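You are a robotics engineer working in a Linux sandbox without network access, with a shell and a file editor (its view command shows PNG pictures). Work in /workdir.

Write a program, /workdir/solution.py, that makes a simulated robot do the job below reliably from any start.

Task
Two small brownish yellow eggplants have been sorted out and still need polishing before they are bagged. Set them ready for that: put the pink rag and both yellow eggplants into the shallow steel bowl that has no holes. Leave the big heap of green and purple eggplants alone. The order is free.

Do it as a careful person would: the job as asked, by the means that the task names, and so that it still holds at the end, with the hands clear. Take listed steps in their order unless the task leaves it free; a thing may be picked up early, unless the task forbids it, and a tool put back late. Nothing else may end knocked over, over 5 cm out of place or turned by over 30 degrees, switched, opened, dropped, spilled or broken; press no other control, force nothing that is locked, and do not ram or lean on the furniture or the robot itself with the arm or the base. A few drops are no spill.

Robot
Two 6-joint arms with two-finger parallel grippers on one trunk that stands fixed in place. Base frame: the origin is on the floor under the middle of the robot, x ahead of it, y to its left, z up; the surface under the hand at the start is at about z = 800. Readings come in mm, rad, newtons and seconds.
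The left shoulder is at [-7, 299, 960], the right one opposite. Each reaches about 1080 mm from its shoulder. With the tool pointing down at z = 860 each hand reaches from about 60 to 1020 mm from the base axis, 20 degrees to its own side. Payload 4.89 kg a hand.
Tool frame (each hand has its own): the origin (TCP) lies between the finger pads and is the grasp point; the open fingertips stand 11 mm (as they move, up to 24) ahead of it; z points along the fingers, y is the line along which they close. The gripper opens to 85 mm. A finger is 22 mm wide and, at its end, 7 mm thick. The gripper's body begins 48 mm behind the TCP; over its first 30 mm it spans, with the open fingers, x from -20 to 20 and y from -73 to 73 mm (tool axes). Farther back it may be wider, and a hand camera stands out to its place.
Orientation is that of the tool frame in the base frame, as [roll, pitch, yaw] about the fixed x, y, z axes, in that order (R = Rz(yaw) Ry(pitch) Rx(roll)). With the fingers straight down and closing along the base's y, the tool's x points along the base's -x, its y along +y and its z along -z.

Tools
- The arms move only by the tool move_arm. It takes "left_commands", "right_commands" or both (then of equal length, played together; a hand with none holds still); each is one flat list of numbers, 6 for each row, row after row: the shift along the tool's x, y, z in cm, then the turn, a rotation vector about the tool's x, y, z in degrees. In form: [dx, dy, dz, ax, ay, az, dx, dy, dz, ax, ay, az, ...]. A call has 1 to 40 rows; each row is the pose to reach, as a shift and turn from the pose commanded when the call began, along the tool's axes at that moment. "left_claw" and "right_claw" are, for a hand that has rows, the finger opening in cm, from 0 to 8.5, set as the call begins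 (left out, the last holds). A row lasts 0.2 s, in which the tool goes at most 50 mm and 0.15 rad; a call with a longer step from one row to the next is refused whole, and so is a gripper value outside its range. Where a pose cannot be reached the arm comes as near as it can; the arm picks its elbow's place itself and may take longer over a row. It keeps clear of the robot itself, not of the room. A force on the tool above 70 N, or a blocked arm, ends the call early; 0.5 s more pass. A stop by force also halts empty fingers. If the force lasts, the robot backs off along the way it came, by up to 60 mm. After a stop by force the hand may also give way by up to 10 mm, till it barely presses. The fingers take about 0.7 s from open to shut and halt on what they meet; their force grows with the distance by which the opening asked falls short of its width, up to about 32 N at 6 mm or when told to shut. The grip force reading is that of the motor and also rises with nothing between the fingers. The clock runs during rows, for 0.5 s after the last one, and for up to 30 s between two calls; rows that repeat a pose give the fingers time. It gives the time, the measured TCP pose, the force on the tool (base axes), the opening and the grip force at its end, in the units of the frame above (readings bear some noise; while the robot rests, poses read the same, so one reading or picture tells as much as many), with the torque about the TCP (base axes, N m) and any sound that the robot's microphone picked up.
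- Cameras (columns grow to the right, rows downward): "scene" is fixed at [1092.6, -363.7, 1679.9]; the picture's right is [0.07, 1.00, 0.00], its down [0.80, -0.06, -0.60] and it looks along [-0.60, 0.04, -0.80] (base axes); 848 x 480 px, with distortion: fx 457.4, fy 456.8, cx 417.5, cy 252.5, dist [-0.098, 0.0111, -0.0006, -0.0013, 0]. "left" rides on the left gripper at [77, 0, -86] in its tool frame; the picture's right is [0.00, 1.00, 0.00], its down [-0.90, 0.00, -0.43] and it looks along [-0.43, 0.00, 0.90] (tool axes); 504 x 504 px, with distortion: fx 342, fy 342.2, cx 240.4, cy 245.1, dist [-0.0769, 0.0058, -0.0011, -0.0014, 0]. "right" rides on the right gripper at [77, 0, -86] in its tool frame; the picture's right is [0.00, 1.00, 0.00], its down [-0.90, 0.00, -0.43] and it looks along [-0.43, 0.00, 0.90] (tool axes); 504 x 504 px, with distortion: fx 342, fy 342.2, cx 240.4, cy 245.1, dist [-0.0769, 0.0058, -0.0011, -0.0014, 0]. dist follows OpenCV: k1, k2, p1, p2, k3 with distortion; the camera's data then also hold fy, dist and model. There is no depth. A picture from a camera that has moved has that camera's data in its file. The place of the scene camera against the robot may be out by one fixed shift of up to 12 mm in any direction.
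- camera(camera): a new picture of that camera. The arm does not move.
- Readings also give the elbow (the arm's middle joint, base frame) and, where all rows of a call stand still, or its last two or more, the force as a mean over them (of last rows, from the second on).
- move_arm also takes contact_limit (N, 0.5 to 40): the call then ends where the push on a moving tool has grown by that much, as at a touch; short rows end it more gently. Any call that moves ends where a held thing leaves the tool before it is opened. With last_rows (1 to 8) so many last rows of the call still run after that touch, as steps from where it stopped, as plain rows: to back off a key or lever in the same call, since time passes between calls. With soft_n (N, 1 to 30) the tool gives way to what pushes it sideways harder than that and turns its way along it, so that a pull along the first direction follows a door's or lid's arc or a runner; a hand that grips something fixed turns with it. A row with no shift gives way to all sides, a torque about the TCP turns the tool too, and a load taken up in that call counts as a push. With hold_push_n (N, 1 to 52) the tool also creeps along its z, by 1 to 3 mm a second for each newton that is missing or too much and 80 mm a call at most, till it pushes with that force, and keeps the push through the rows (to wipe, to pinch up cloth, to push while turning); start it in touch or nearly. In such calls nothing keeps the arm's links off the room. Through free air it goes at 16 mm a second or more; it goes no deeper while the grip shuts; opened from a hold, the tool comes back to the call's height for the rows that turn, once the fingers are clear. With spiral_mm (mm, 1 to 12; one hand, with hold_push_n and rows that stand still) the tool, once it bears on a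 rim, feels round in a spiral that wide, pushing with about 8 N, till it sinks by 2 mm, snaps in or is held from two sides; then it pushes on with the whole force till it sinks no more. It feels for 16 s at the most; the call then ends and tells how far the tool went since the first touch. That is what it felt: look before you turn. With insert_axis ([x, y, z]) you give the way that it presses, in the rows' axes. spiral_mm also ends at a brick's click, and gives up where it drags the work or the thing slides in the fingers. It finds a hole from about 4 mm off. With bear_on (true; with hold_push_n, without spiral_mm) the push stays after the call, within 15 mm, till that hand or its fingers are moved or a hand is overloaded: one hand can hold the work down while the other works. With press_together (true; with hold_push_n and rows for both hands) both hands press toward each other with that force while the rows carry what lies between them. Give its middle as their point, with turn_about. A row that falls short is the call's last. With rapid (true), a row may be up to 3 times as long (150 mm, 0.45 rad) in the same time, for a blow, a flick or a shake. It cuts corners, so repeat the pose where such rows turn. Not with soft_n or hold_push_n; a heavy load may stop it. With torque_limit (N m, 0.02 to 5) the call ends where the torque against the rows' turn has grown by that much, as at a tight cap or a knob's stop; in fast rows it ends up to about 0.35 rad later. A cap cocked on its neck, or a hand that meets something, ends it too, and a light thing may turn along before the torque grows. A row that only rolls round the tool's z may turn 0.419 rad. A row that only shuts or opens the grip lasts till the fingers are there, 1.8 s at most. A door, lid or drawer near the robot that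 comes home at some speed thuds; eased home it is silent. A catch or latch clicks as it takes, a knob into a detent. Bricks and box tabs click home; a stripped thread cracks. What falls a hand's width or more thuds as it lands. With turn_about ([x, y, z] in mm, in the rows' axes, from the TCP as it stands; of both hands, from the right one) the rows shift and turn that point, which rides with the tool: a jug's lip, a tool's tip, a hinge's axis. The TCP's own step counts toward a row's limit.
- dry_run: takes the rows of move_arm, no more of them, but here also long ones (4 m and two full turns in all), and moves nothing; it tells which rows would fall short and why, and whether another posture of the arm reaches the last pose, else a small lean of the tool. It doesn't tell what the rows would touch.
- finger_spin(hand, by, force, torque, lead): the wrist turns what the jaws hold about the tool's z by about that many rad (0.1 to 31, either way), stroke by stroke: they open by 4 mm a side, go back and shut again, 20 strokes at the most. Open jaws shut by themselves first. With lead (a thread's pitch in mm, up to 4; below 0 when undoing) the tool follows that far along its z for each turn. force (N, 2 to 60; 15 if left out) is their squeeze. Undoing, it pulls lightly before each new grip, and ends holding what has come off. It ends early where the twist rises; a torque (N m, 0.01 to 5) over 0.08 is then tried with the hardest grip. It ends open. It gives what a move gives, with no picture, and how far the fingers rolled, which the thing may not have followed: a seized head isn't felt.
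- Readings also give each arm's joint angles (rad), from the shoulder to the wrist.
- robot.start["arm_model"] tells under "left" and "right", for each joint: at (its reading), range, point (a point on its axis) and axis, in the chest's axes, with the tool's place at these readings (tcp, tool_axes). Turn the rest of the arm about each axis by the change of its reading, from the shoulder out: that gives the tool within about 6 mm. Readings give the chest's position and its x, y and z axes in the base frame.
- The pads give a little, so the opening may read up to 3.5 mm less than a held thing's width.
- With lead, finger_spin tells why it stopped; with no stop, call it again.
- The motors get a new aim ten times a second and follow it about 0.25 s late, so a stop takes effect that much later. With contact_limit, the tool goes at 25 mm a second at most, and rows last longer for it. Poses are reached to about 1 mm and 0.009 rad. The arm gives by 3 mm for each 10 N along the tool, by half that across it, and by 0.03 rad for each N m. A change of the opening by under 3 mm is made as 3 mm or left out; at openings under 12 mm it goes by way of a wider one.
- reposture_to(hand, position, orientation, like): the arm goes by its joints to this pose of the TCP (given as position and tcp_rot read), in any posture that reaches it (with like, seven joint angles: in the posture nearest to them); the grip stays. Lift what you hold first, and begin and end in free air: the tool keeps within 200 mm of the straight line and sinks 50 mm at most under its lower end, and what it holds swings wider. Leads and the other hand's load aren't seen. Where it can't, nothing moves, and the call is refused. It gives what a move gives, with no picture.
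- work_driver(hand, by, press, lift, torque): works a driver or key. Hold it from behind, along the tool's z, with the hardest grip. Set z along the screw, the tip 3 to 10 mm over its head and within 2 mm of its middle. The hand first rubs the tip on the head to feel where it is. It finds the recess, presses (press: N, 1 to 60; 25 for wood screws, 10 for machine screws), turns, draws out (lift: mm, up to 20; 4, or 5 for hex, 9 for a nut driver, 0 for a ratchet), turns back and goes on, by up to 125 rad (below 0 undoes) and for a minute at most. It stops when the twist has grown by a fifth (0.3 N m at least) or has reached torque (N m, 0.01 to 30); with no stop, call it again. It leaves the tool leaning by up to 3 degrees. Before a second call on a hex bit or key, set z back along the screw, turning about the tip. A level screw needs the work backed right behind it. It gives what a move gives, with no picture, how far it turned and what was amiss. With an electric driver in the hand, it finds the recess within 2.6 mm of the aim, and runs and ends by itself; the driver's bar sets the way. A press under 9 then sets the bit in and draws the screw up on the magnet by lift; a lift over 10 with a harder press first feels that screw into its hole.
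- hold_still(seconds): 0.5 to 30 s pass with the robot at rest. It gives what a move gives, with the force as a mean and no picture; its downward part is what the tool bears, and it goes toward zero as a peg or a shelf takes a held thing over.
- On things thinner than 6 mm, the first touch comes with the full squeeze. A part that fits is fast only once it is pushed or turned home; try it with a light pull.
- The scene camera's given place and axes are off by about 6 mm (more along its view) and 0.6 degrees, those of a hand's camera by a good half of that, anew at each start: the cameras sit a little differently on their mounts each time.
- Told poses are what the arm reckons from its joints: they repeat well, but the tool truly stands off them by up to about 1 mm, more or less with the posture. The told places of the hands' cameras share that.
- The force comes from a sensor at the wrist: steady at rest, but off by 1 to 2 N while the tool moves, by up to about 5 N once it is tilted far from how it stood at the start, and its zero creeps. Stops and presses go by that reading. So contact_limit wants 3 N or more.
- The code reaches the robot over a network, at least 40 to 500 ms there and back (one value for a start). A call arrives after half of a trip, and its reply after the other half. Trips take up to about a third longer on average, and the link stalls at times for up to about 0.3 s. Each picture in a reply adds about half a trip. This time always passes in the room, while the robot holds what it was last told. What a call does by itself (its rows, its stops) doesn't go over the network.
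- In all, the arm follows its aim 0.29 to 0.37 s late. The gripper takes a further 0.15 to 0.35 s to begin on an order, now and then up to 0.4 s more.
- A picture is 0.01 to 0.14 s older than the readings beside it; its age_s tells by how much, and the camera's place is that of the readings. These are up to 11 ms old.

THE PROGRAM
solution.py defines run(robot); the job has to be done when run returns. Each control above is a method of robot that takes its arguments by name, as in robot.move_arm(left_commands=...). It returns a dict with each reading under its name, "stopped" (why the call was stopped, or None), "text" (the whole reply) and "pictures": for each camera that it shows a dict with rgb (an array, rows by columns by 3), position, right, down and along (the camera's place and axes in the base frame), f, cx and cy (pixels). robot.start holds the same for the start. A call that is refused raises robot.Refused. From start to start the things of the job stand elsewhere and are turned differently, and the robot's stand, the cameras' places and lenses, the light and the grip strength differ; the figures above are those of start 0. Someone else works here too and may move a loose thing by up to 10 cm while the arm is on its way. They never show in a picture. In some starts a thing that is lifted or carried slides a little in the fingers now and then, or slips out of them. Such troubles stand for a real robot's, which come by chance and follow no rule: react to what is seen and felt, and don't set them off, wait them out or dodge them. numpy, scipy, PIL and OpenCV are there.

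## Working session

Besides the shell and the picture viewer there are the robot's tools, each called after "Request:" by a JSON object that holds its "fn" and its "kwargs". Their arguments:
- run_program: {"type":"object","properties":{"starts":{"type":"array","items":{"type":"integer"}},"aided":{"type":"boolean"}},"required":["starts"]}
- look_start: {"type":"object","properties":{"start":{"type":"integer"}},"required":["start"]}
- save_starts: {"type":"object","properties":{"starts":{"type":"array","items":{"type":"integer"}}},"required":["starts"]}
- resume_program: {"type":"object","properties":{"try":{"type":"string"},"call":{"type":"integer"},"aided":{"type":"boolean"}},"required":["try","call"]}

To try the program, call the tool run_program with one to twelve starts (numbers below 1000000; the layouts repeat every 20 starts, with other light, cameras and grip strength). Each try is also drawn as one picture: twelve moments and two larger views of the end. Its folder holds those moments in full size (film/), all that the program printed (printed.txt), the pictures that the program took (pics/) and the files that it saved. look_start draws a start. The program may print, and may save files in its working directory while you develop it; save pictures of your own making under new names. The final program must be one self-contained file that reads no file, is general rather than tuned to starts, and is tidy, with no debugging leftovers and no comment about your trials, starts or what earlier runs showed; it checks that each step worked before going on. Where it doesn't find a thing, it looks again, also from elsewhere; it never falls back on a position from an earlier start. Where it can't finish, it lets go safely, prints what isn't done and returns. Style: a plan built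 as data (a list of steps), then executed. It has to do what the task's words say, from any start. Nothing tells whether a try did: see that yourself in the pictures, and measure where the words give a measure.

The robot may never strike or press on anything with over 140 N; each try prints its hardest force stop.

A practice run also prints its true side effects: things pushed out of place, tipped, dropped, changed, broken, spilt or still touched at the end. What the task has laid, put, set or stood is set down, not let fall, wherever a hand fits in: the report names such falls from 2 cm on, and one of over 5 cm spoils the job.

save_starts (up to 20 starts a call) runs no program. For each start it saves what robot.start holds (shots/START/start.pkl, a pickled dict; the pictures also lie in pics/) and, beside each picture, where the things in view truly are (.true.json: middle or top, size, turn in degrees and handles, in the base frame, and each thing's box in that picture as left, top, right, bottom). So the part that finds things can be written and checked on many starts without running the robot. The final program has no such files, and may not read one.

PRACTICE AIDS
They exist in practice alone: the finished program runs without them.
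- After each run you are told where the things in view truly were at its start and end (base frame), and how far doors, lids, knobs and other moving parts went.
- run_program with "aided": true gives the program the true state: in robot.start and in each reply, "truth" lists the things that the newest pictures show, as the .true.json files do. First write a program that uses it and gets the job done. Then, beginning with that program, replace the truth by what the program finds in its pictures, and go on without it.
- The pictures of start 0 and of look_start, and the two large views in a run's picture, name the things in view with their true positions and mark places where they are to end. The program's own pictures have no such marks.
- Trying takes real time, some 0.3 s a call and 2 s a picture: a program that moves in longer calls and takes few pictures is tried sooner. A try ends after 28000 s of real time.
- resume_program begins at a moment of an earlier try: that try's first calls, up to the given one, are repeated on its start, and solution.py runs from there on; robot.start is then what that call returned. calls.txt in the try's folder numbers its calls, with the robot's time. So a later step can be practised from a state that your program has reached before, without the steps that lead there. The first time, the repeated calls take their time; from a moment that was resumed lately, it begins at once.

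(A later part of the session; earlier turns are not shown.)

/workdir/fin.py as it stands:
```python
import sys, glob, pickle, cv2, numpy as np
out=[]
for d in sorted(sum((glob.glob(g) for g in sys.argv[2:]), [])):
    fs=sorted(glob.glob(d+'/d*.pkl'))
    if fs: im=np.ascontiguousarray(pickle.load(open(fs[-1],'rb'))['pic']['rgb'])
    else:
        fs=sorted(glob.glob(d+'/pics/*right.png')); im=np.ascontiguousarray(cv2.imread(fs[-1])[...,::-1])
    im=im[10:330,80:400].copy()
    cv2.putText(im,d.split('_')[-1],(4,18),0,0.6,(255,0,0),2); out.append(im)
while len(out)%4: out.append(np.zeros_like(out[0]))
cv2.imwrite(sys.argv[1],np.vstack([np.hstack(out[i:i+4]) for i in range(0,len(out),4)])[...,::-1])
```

View /workdir/v/fin.png

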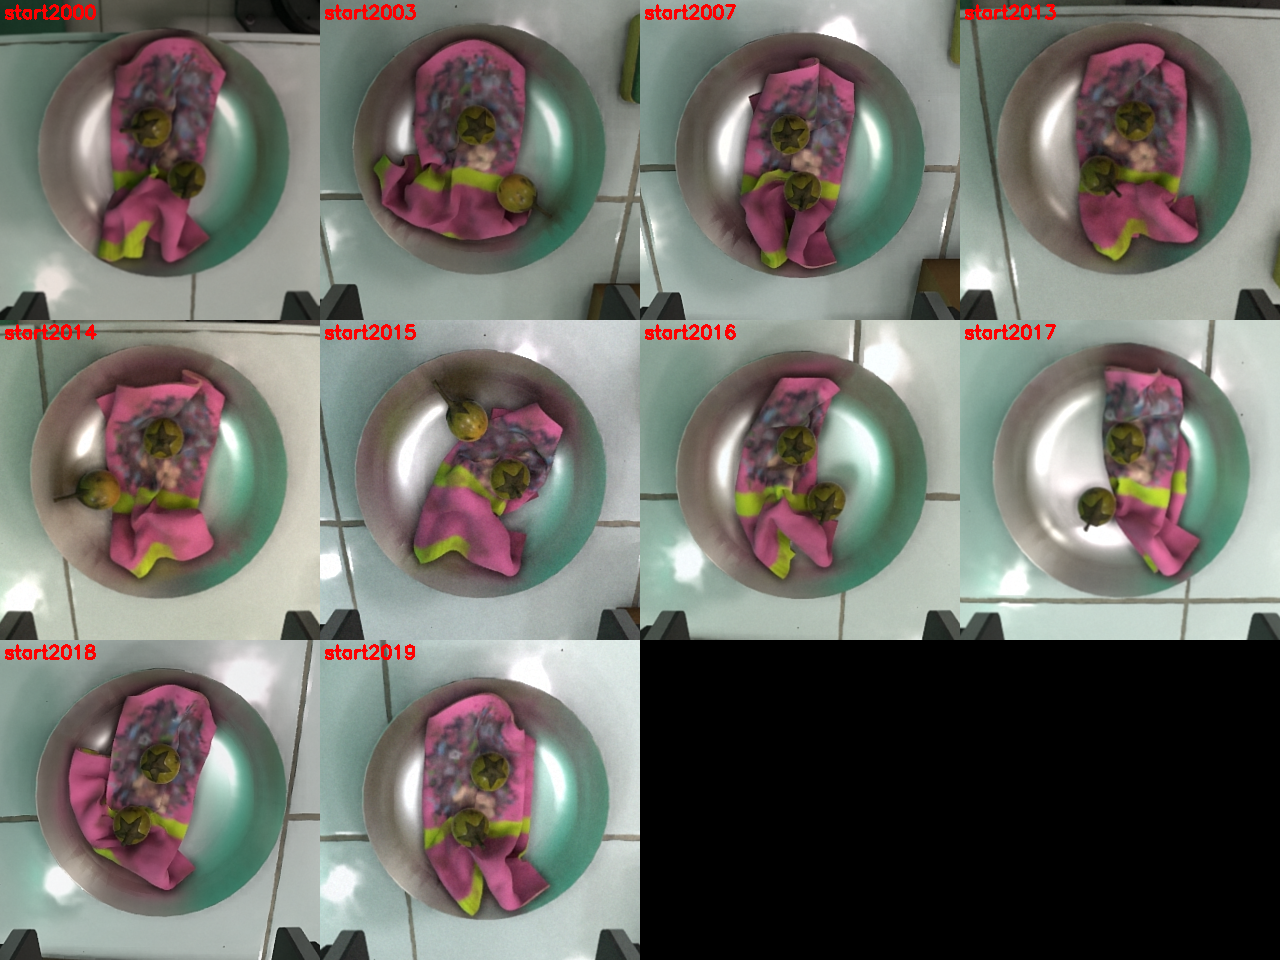

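View /workdir/runs/014_start2014/film.png

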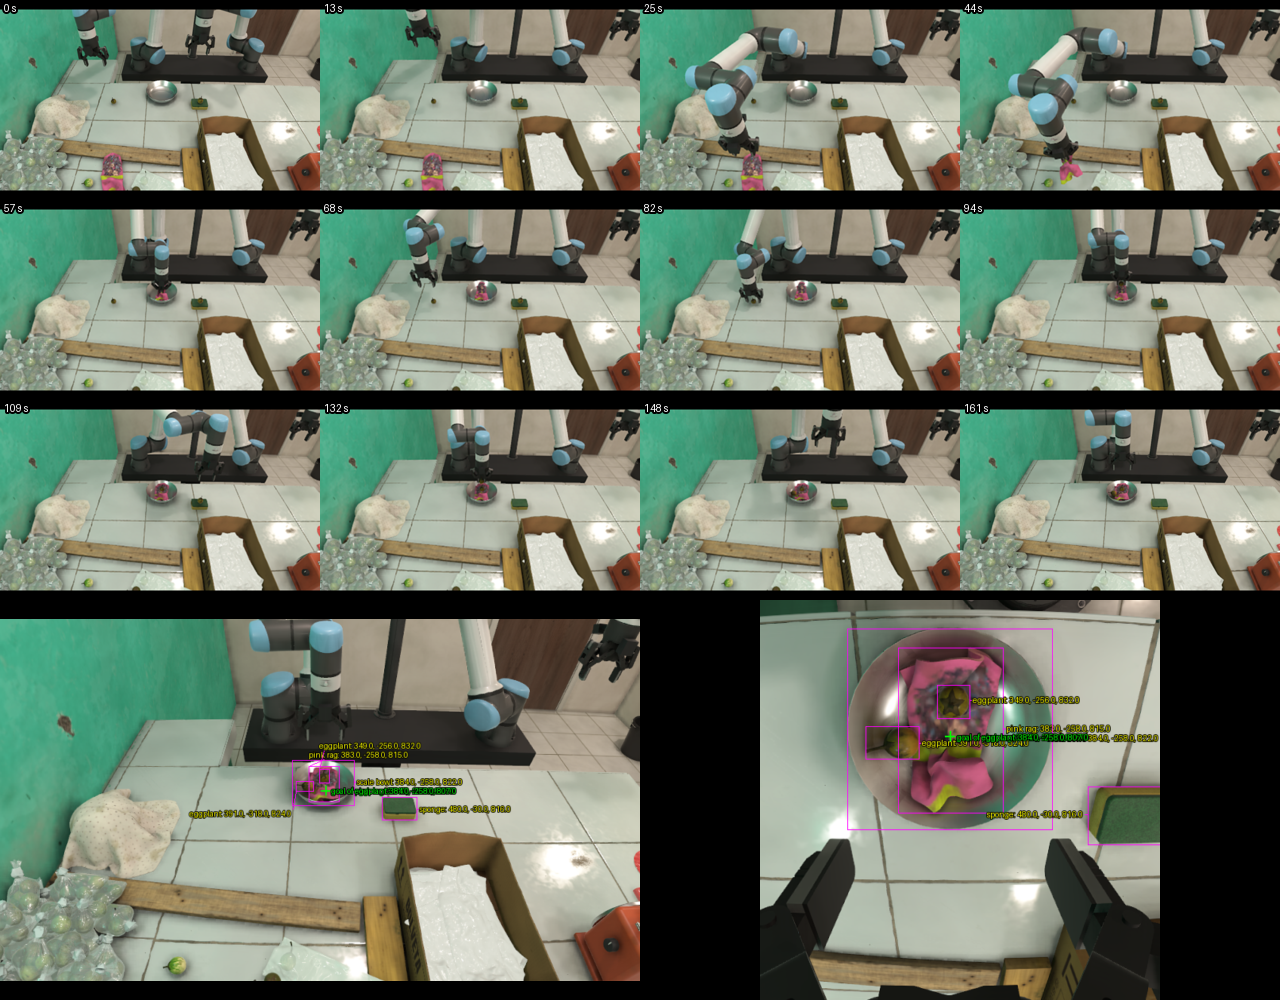

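Request:
{"fn": "run_program", "kwargs": {"starts": [40001,51002,62004,73005,84006,95008,106009,217010,328011,439012]}}

```text
start 40001: the program ran to its end; ended at 177 s after 108 calls; force stops 0; side effects: none; picture: runs/015_start40001/film.png
truly, at the start (base frame, mm): pink rag middle [865.0, -429.0, 809.0], its own corners [[798.0, -393.0, 801.0], [803.0, -487.0, 801.0], [948.0, -454.0, 801.0], [936.0, -361.0, 801.0]], 46% lying open; scale bowl middle [324.0, -256.0, 822.0], turned 115.0 degrees; eggplant middle [432.0, 22.0, 859.0], turned -90.0 degrees; eggplant middle [374.0, -526.0, 827.0], turned -142.0 degrees; dotted cloth middle [531.0, -802.0, 837.0], its own corners [[396.0, -672.0, 801.0], [411.0, -917.0, 801.0], [658.0, -937.0, 801.0], [658.0, -660.0, 801.0]], 55% lying open; sponge middle [430.0, 20.0, 816.0]; knotted bag middle [762.0, -784.0, 896.0], turned -84.0 degrees; knotted bag middle [751.0, -773.0, 838.0], turned -99.0 degrees; weathered board middle [748.0, -527.0, 808.0], turned -95.0 degrees
truly, at the end (base frame, mm): pink rag middle [312.0, -292.0, 819.0], its own corners [[268.0, -300.0, 821.0], [290.0, -326.0, 815.0], [300.0, -300.0, 805.0], [389.0, -256.0, 813.0]], 24% lying open; scale bowl middle [324.0, -256.0, 822.0], turned 115.0 degrees; eggplant middle [335.0, -271.0, 833.0], turned -101.0 degrees; eggplant middle [284.0, -248.0, 828.0], turned -138.0 degrees; sponge middle [430.0, 20.0, 816.0]
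park the left arm
survey the counter
take the rag
bring it over the bowl
lay it in the bowl
take a yellow eggplant
bring it over the bowl
set it in the bowl
take a yellow eggplant
bring it over the bowl
set it in the bowl
survey the counter
Done: the rag and both eggplants are in the bowl.

start 51002: the program ran to its end; ended at 137 s after 108 calls; force stops 0; side effects: none; picture: runs/015_start51002/film.png
truly, at the start (base frame, mm): pink rag middle [865.0, -479.0, 809.0], its own corners [[798.0, -443.0, 801.0], [803.0, -537.0, 801.0], [948.0, -504.0, 801.0], [936.0, -411.0, 801.0]], 46% lying open; scale bowl middle [469.0, -376.0, 822.0], turned -57.0 degrees; eggplant middle [432.0, -28.0, 859.0], turned -90.0 degrees; eggplant middle [304.0, -537.0, 827.0], turned 96.0 degrees; sponge middle [430.0, -30.0, 816.0]; dotted cloth middle [531.0, -852.0, 837.0], its own corners [[396.0, -722.0, 801.0], [411.0, -967.0, 801.0], [658.0, -987.0, 801.0], [658.0, -710.0, 801.0]], 55% lying open; clear bag middle [810.0, 50.0, 860.0], its own corners [[705.0, 142.0, 854.0], [668.0, 44.0, 858.0], [919.0, -39.0, 864.0], [948.0, 67.0, 861.0]], 95% lying open
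truly, at the end (base frame, mm): pink rag middle [468.0, -359.0, 813.0], its own corners [[430.0, -323.0, 805.0], [422.0, -382.0, 806.0], [532.0, -357.0, 805.0], [491.0, -302.0, 819.0]], 37% lying open; scale bowl middle [469.0, -376.0, 822.0], turned -57.0 degrees; eggplant middle [504.0, -364.0, 833.0], turned -94.0 degrees; eggplant middle [449.0, -417.0, 819.0], turned -41.0 degrees; weathered board middle [748.0, -577.0, 808.0], turned -95.0 degrees; sponge middle [430.0, -30.0, 816.0]
park the left arm
survey the counter
take the rag
bring it over the bowl
lay it in the bowl
take a yellow eggplant
bring it over the bowl
set it in the bowl
take a yellow eggplant
bring it over the bowl
set it in the bowl
survey the counter
Done: the rag and both eggplants are in the bowl.

start 62004: the program ran to its end; ended at 152 s after 108 calls; force stops 0; side effects: none; picture: runs/015_start62004/film.png
truly, at the start (base frame, mm): pink rag middle [915.0, -479.0, 809.0], its own corners [[848.0, -444.0, 801.0], [853.0, -537.0, 801.0], [998.0, -504.0, 801.0], [986.0, -411.0, 801.0]], 46% lying open; scale bowl middle [437.0, -364.0, 822.0], turned 104.0 degrees; eggplant middle [482.0, -28.0, 859.0], turned -90.0 degrees; eggplant middle [584.0, -579.0, 827.0], turned -1.0 degrees; sponge middle [480.0, -30.0, 816.0]; clear bag middle [860.0, 50.0, 860.0], its own corners [[755.0, 142.0, 854.0], [718.0, 44.0, 858.0], [969.0, -39.0, 864.0], [998.0, 67.0, 861.0]], 95% lying open; clear bag middle [858.0, 89.0, 854.0], its own corners [[713.0, 110.0, 856.0], [742.0, 1.0, 857.0], [1001.0, 68.0, 854.0], [972.0, 172.0, 838.0]], 99% lying open; cardboard box middle [866.0, 53.0, 868.0], turned -90.0 degrees; welded bag block middle [875.0, 34.0, 842.0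], turned -89.0 degrees; clear bag middle [901.0, 1.0, 858.0], its own corners [[770.0, 64.0, 856.0], [764.0, -47.0, 856.0], [1026.0, -55.0, 876.0], [1034.0, 41.0, 858.0]], 97% lying open; welded bag block middle [871.0, 32.0, 818.0], turned -90.0 degrees; dotted cloth middle [581.0, -853.0, 837.0], its own corners [[446.0, -722.0, 801.0], [460.0, -967.0, 801.0], [708.0, -987.0, 801.0], [708.0, -710.0, 801.0]], 55% lying open; clear bag middle [920.0, 52.0, 857.0], its own corners [[790.0, -13.0, 861.0], [875.0, -82.0, 862.0], [1043.0, 116.0, 868.0], [963.0, 172.0, 859.0]], 96% lying open; clear bag middle [928.0, 63.0, 872.0], its own corners [[807.0, 116.0, 862.0], [801.0, 7.0, 860.0], [1045.0, 23.0, 871.0], [1041.0, 123.0, 867.0]], 87% lying open; clear bag middle [939.0, 42.0, 864.0], its own corners [[799.0, 39.0, 865.0], [842.0, -60.0, 865.0], [1049.0, 51.0, 893.0], [1031.0, 143.0, 860.0]], 89% lying open
truly, at the end (base frame, mm): pink rag middle [434.0, -381.0, 816.0], its own corners [[400.0, -349.0, 805.0], [419.0, -390.0, 805.0], [424.0, -403.0, 805.0], [487.0, -343.0, 805.0]], 25% lying open; scale bowl middle [437.0, -364.0, 822.0], turned 104.0 degrees; eggplant middle [444.0, -416.0, 825.0], turned -105.0 degrees; eggplant middle [382.0, -349.0, 822.0], turned 16.0 degrees; sponge middle [480.0, -30.0, 816.0]
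park the left arm
survey the counter
take the rag
bring it over the bowl
lay it in the bowl
take a yellow eggplant
bring it over the bowl
set it in the bowl
take a yellow eggplant
bring it over the bowl
set it in the bowl
survey the counter
Done: the rag and both eggplants are in the bowl.

start 73005: the program ran to its end; ended at 161 s after 108 calls; force stops 0; side effects: none; picture: runs/015_start73005/film.png
truly, at the start (base frame, mm): pink rag middle [865.0, -479.0, 809.0], its own corners [[798.0, -444.0, 801.0], [803.0, -537.0, 801.0], [948.0, -504.0, 801.0], [936.0, -411.0, 801.0]], 46% lying open; scale bowl middle [504.0, -245.0, 822.0], turned -103.0 degrees; eggplant middle [432.0, -28.0, 859.0], turned -90.0 degrees; eggplant middle [532.0, -404.0, 827.0], turned -148.0 degrees; sponge middle [430.0, -30.0, 816.0]; clear bag middle [810.0, 50.0, 860.0], its own corners [[705.0, 142.0, 854.0], [668.0, 44.0, 858.0], [919.0, -39.0, 864.0], [948.0, 67.0, 861.0]], 95% lying open; welded bag block middle [825.0, 34.0, 842.0], turned -89.0 degrees; cardboard box middle [816.0, 53.0, 868.0], turned -90.0 degrees; clear bag middle [851.0, 1.0, 858.0], its own corners [[720.0, 64.0, 856.0], [714.0, -47.0, 856.0], [976.0, -55.0, 876.0], [984.0, 41.0, 858.0]], 97% lying open; clear bag middle [808.0, 89.0, 854.0], its own corners [[663.0, 110.0, 856.0], [692.0, 1.0, 857.0], [951.0, 68.0, 854.0], [922.0, 172.0, 838.0]], 99% lying open; welded bag block middle [821.0, 32.0, 818.0], turned -90.0 degrees; clear bag middle [870.0, 52.0, 857.0], its own corners [[740.0, -13.0, 861.0], [825.0, -82.0, 862.0], [993.0, 116.0, 868.0], [913.0, 172.0, 859.0]], 96% lying open; clear bag middle [878.0, 63.0, 872.0], its own corners [[757.0, 116.0, 862.0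], [751.0, 7.0, 860.0], [995.0, 23.0, 871.0], [991.0, 123.0, 867.0]], 87% lying open; clear bag middle [889.0, 42.0, 864.0], its own corners [[749.0, 39.0, 865.0], [792.0, -60.0, 865.0], [999.0, 51.0, 893.0], [981.0, 143.0, 860.0]], 89% lying open
truly, at the end (base frame, mm): pink rag middle [510.0, -268.0, 815.0], its own corners [[470.0, -305.0, 817.0], [541.0, -317.0, 819.0], [540.0, -260.0, 805.0], [536.0, -261.0, 807.0]], 29% lying open; scale bowl middle [504.0, -245.0, 822.0], turned -103.0 degrees; eggplant middle [515.0, -246.0, 833.0], turned -101.0 degrees; eggplant middle [472.0, -243.0, 832.0], turned -118.0 degrees; sponge middle [430.0, -30.0, 816.0]; eggplant middle [884.0, -331.0, 818.0], turned -106.0 degrees; clear bag middle [851.0, 1.0, 858.0], its own corners [[720.0, 64.0, 856.0], [714.0, -47.0, 856.0], [976.0, -55.0, 876.0], [984.0, 41.0, 858.0]], 97% lying open; clear bag middle [810.0, 50.0, 860.0], its own corners [[705.0, 142.0, 854.0], [668.0, 44.0, 858.0], [919.0, -39.0, 864.0], [948.0, 67.0, 861.0]], 95% lying open
park the left arm
survey the counter
take the rag
bring it over the bowl
lay it in the bowl
take a yellow eggplant
bring it over the bowl
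set it in the bowl
take a yellow eggplant
bring it over the bowl
set it in the bowl
survey the counter
Done: the rag and both eggplants are in the bowl.

start 84006: the program ran to its end; ended at 138 s after 108 calls; force stops 0; side effects: none; picture: runs/015_start84006/film.png
truly, at the start (base frame, mm): pink rag middle [865.0, -429.0, 809.0], its own corners [[798.0, -394.0, 801.0], [803.0, -487.0, 801.0], [948.0, -454.0, 801.0], [936.0, -361.0, 801.0]], 46% lying open; scale bowl middle [446.0, -237.0, 822.0], turned -23.0 degrees; eggplant middle [432.0, 22.0, 859.0], turned -90.0 degrees; eggplant middle [418.0, -400.0, 827.0], turned 52.0 degrees; sponge middle [430.0, 20.0, 816.0]; weathered board middle [748.0, -527.0, 808.0], turned -95.0 degrees; dotted cloth middle [531.0, -803.0, 837.0], its own corners [[396.0, -672.0, 801.0], [410.0, -917.0, 801.0], [658.0, -937.0, 801.0], [658.0, -660.0, 801.0]], 55% lying open; knotted bag middle [761.0, -784.0, 896.0], turned -84.0 degrees; knotted bag middle [751.0, -773.0, 838.0], turned -99.0 degrees; knotted bag middle [812.0, -694.0, 822.0], turned -91.0 degrees; knotted bag middle [835.0, -773.0, 879.0], turned -88.0 degrees
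truly, at the end (base frame, mm): pink rag middle [447.0, -213.0, 818.0], its own corners [[402.0, -182.0, 810.0], [385.0, -210.0, 805.0], [496.0, -246.0, 813.0], [504.0, -202.0, 808.0]], 25% lying open; scale bowl middle [446.0, -237.0, 822.0], turned -23.0 degrees; eggplant middle [457.0, -271.0, 830.0], turned -97.0 degrees; eggplant middle [391.0, -224.0, 824.0], turned 67.0 degrees; sponge middle [430.0, 20.0, 816.0]
park the left arm
survey the counter
take the rag
bring it over the bowl
lay it in the bowl
take a yellow eggplant
bring it over the bowl
set it in the bowl
take a yellow eggplant
bring it over the bowl
set it in the bowl
survey the counter
Done: the rag and both eggplants are in the bowl.

start 95008: the program ran to its end; ended at 141 s after 108 calls; force stops 0; side effects: none; picture: runs/015_start95008/film.png
truly, at the start (base frame, mm): pink rag middle [915.0, -529.0, 809.0], its own corners [[848.0, -494.0, 801.0], [853.0, -587.0, 801.0], [998.0, -554.0, 801.0], [986.0, -461.0, 801.0]], 46% lying open; scale bowl middle [419.0, -267.0, 822.0], turned 1.0 degrees; eggplant middle [482.0, -78.0, 859.0], turned -90.0 degrees; eggplant middle [438.0, -484.0, 827.0], turned -147.0 degrees; sponge middle [480.0, -80.0, 816.0]
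truly, at the end (base frame, mm): pink rag middle [416.0, -242.0, 815.0], its own corners [[371.0, -216.0, 810.0], [356.0, -274.0, 806.0], [477.0, -248.0, 805.0], [465.0, -207.0, 831.0]], 30% lying open; scale bowl middle [419.0, -267.0, 822.0], turned 1.0 degrees; eggplant middle [432.0, -290.0, 830.0], turned -70.0 degrees; eggplant middle [394.0, -261.0, 832.0], turned -151.0 degrees; sponge middle [480.0, -80.0, 816.0]
park the left arm
survey the counter
take the rag
bring it over the bowl
lay it in the bowl
take a yellow eggplant
bring it over the bowl
set it in the bowl
take a yellow eggplant
bring it over the bowl
set it in the bowl
survey the counter
Done: the rag and both eggplants are in the bowl.

start 106009: the program ran to its end; ended at 169 s after 108 calls; force stops 0; side effects: none; picture: runs/015_start106009/film.png
truly, at the start (base frame, mm): pink rag middle [915.0, -479.0, 809.0], its own corners [[848.0, -444.0, 801.0], [853.0, -537.0, 801.0], [998.0, -504.0, 801.0], [986.0, -411.0, 801.0]], 46% lying open; scale bowl middle [493.0, -256.0, 822.0], turned -78.0 degrees; eggplant middle [482.0, -28.0, 859.0], turned -90.0 degrees; eggplant middle [474.0, -472.0, 827.0], turned 62.0 degrees; sponge middle [480.0, -30.0, 816.0]
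truly, at the end (base frame, mm): pink rag middle [497.0, -249.0, 814.0], its own corners [[435.0, -223.0, 805.0], [454.0, -309.0, 805.0], [563.0, -266.0, 811.0], [546.0, -183.0, 839.0]], 43% lying open; scale bowl middle [493.0, -256.0, 822.0], turned -78.0 degrees; eggplant middle [520.0, -264.0, 833.0], turned -88.0 degrees; eggplant middle [468.0, -248.0, 831.0], turned 70.0 degrees; sponge middle [480.0, -30.0, 816.0]
park the left arm
survey the counter
take the rag
bring it over the bowl
lay it in the bowl
take a yellow eggplant
bring it over the bowl
set it in the bowl
take a yellow eggplant
bring it over the bowl
set it in the bowl
survey the counter
Done: the rag and both eggplants are in the bowl.

start 217010: the program ran to its end; ended at 133 s after 108 calls; force stops 0; side effects: none; picture: runs/015_start217010/film.png
truly, at the start (base frame, mm): pink rag middle [865.0, -429.0, 809.0], its own corners [[798.0, -394.0, 801.0], [803.0, -487.0, 801.0], [948.0, -454.0, 801.0], [936.0, -361.0, 801.0]], 46% lying open; scale bowl middle [397.0, -171.0, 822.0], turned -162.0 degrees; eggplant middle [432.0, 22.0, 859.0], turned -90.0 degrees; eggplant middle [485.0, -415.0, 827.0], turned -18.0 degrees; sponge middle [430.0, 20.0, 816.0]; clear bag middle [810.0, 100.0, 860.0], its own corners [[705.0, 192.0, 854.0], [668.0, 94.0, 858.0], [919.0, 11.0, 864.0], [948.0, 117.0, 861.0]], 95% lying open; welded bag block middle [825.0, 84.0, 842.0], turned -89.0 degrees; cardboard box middle [816.0, 103.0, 868.0], turned -90.0 degrees; clear bag middle [808.0, 139.0, 854.0], its own corners [[663.0, 160.0, 856.0], [692.0, 51.0, 857.0], [951.0, 118.0, 854.0], [922.0, 222.0, 838.0]], 99% lying open; clear bag middle [851.0, 51.0, 858.0],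 its own corners [[720.0, 114.0, 856.0], [714.0, 3.0, 856.0], [977.0, -5.0, 876.0], [984.0, 91.0, 858.0]], 97% lying open; welded bag block middle [821.0, 82.0, 818.0], turned -90.0 degrees; clear bag middle [870.0, 102.0, 857.0], its own corners [[740.0, 37.0, 861.0], [825.0, -32.0, 862.0], [993.0, 166.0, 868.0], [913.0, 222.0, 859.0]], 96% lying open; clear bag middle [878.0, 113.0, 872.0], its own corners [[757.0, 166.0, 862.0], [751.0, 57.0, 860.0], [995.0, 73.0, 871.0], [991.0, 173.0, 867.0]], 87% lying open; clear bag middle [889.0, 92.0, 864.0], its own corners [[749.0, 89.0, 865.0], [792.0, -10.0, 865.0], [999.0, 101.0, 893.0], [981.0, 193.0, 860.0]], 89% lying open
truly, at the end (base frame, mm): pink rag middle [396.0, -173.0, 814.0], its own corners [[342.0, -119.0, 814.0], [345.0, -211.0, 805.0], [453.0, -234.0, 828.0], [477.0, -138.0, 831.0]], 41% lying open; scale bowl middle [397.0, -171.0, 822.0], turned -162.0 degrees; eggplant middle [416.0, -157.0, 832.0], turned -92.0 degrees; eggplant middle [361.0, -171.0, 832.0], turned -24.0 degrees; sponge middle [430.0, 20.0, 816.0]
park the left arm
survey the counter
take the rag
bring it over the bowl
lay it in the bowl
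take a yellow eggplant
bring it over the bowl
set it in the bowl
take a yellow eggplant
bring it over the bowl
set it in the bowl
survey the counter
Done: the rag and both eggplants are in the bowl.

start 328011: the program ran to its end; ended at 150 s after 108 calls; force stops 0; side effects: none; picture: runs/015_start328011/film.png
truly, at the start (base frame, mm): pink rag middle [915.0, -529.0, 809.0], its own corners [[848.0, -494.0, 801.0], [853.0, -587.0, 801.0], [998.0, -554.0, 801.0], [986.0, -461.0, 801.0]], 46% lying open; scale bowl middle [495.0, -358.0, 822.0], turned 5.0 degrees; eggplant middle [482.0, -78.0, 859.0], turned -90.0 degrees; eggplant middle [534.0, -513.0, 827.0], turned -43.0 degrees; sponge middle [480.0, -80.0, 816.0]; weathered board middle [798.0, -627.0, 808.0], turned -95.0 degrees; dotted cloth middle [581.0, -903.0, 837.0], its own corners [[446.0, -772.0, 801.0], [460.0, -1017.0, 801.0], [708.0, -1037.0, 801.0], [708.0, -760.0, 801.0]], 55% lying open
truly, at the end (base frame, mm): pink rag middle [493.0, -366.0, 814.0], its own corners [[441.0, -361.0, 805.0], [433.0, -389.0, 810.0], [531.0, -403.0, 805.0], [556.0, -345.0, 805.0]], 31% lying open; scale bowl middle [495.0, -358.0, 822.0], turned 5.0 degrees; eggplant middle [529.0, -322.0, 817.0], turned 15.0 degrees; eggplant middle [475.0, -358.0, 833.0], turned -20.0 degrees; sponge middle [480.0, -80.0, 816.0]; weathered board middle [798.0, -627.0, 808.0], turned -95.0 degrees
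park the left arm
survey the counter
take the rag
bring it over the bowl
lay it in the bowl
take a yellow eggplant
bring it over the bowl
set it in the bowl
take a yellow eggplant
bring it over the bowl
set it in the bowl
survey the counter
Done: the rag and both eggplants are in the bowl.

start 439012: the program ran to its end; ended at 141 s after 108 calls; force stops 0; side effects: none; picture: runs/015_start439012/film.png
truly, at the start (base frame, mm): pink rag middle [915.0, -479.0, 809.0], its own corners [[848.0, -444.0, 801.0], [853.0, -537.0, 801.0], [998.0, -504.0, 801.0], [986.0, -411.0, 801.0]], 46% lying open; scale bowl middle [368.0, -300.0, 822.0], turned 1.0 degrees; eggplant middle [482.0, -28.0, 859.0], turned -90.0 degrees; eggplant middle [527.0, -566.0, 827.0], turned 8.0 degrees; sponge middle [480.0, -30.0, 816.0]; dotted cloth middle [581.0, -853.0, 837.0], its own corners [[446.0, -722.0, 801.0], [460.0, -967.0, 801.0], [708.0, -987.0, 801.0], [708.0, -710.0, 801.0]], 55% lying open; clear bag middle [860.0, 50.0, 860.0], its own corners [[755.0, 142.0, 854.0], [718.0, 44.0, 858.0], [969.0, -39.0, 864.0], [998.0, 67.0, 861.0]], 95% lying open; clear bag middle [858.0, 89.0, 854.0], its own corners [[713.0, 110.0, 856.0], [742.0, 1.0, 857.0], [1001.0, 68.0, 854.0], [972.0, 172.0, 838.0]], 99% lying open; weathered board middle [798.0, -577.0, 808.0], turned -95.0 degrees; cardboard box middle [866.0, 53.0, 868.0], turned -90.0 degrees; welded bag block middle [875.0, 34.0, 842.0], turned -89.0 degrees; clear bag middle [901.0, 1.0, 858.0], its own corners [[770.0, 64.0, 856.0], [764.0, -47.0, 856.0], [1026.0, -55.0, 876.0], [1034.0, 41.0, 858.0]], 97% lying open; welded bag block middle [871.0, 32.0, 818.0], turned -90.0 degrees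; knotted bag middle [800.0, -823.0, 838.0], turned -99.0 degrees; knotted bag middle [811.0, -834.0, 896.0], turned -84.0 degrees; clear bag middle [920.0, 52.0, 857.0], its own corners [[790.0, -13.0, 861.0], [875.0, -82.0, 862.0], [1043.0, 116.0, 868.0], [963.0, 172.0, 859.0]], 96% lying open
truly, at the end (base frame, mm): pink rag middle [370.0, -311.0, 816.0], its own corners [[311.0, -298.0, 805.0], [312.0, -331.0, 805.0], [421.0, -336.0, 806.0], [435.0, -265.0, 813.0]], 29% lying open; scale bowl middle [368.0, -300.0, 822.0], turned 1.0 degrees; eggplant middle [369.0, -362.0, 824.0], turned -136.0 degrees; eggplant middle [343.0, -258.0, 820.0], turned -53.0 degrees; sponge middle [480.0, -30.0, 816.0]
park the left arm
survey the counter
take the rag
bring it over the bowl
lay it in the bowl
take a yellow eggplant
bring it over the bowl
set it in the bowl
take a yellow eggplant
bring it over the bowl
set it in the bowl
survey the counter
Done: the rag and both eggplants are in the bowl.
```

```bash
cd /workdir && python fin.py v/fin2.png 'runs/015_*' && cmp solution.py runs/015_start40001/solution.py && cmp solution.py runs/014_start2000/solution.py && echo same; grep -l setback runs/01[45]_*/printed.txt; python -m pyflakes solution.py 2>&1 | head -3
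```

```text
same
python3.13: No module named pyflakes
```

View /workdir/v/fin2.png

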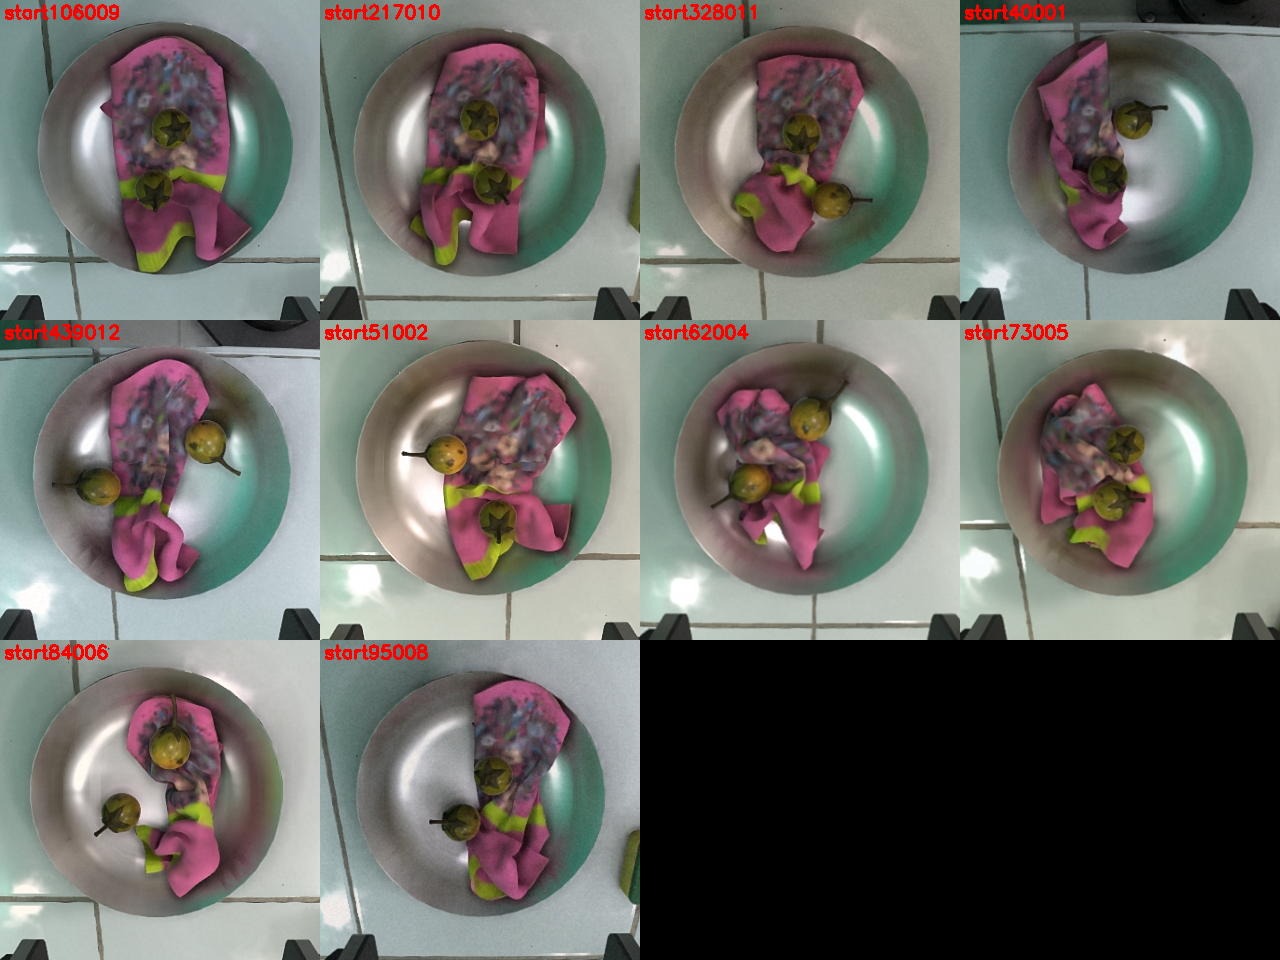

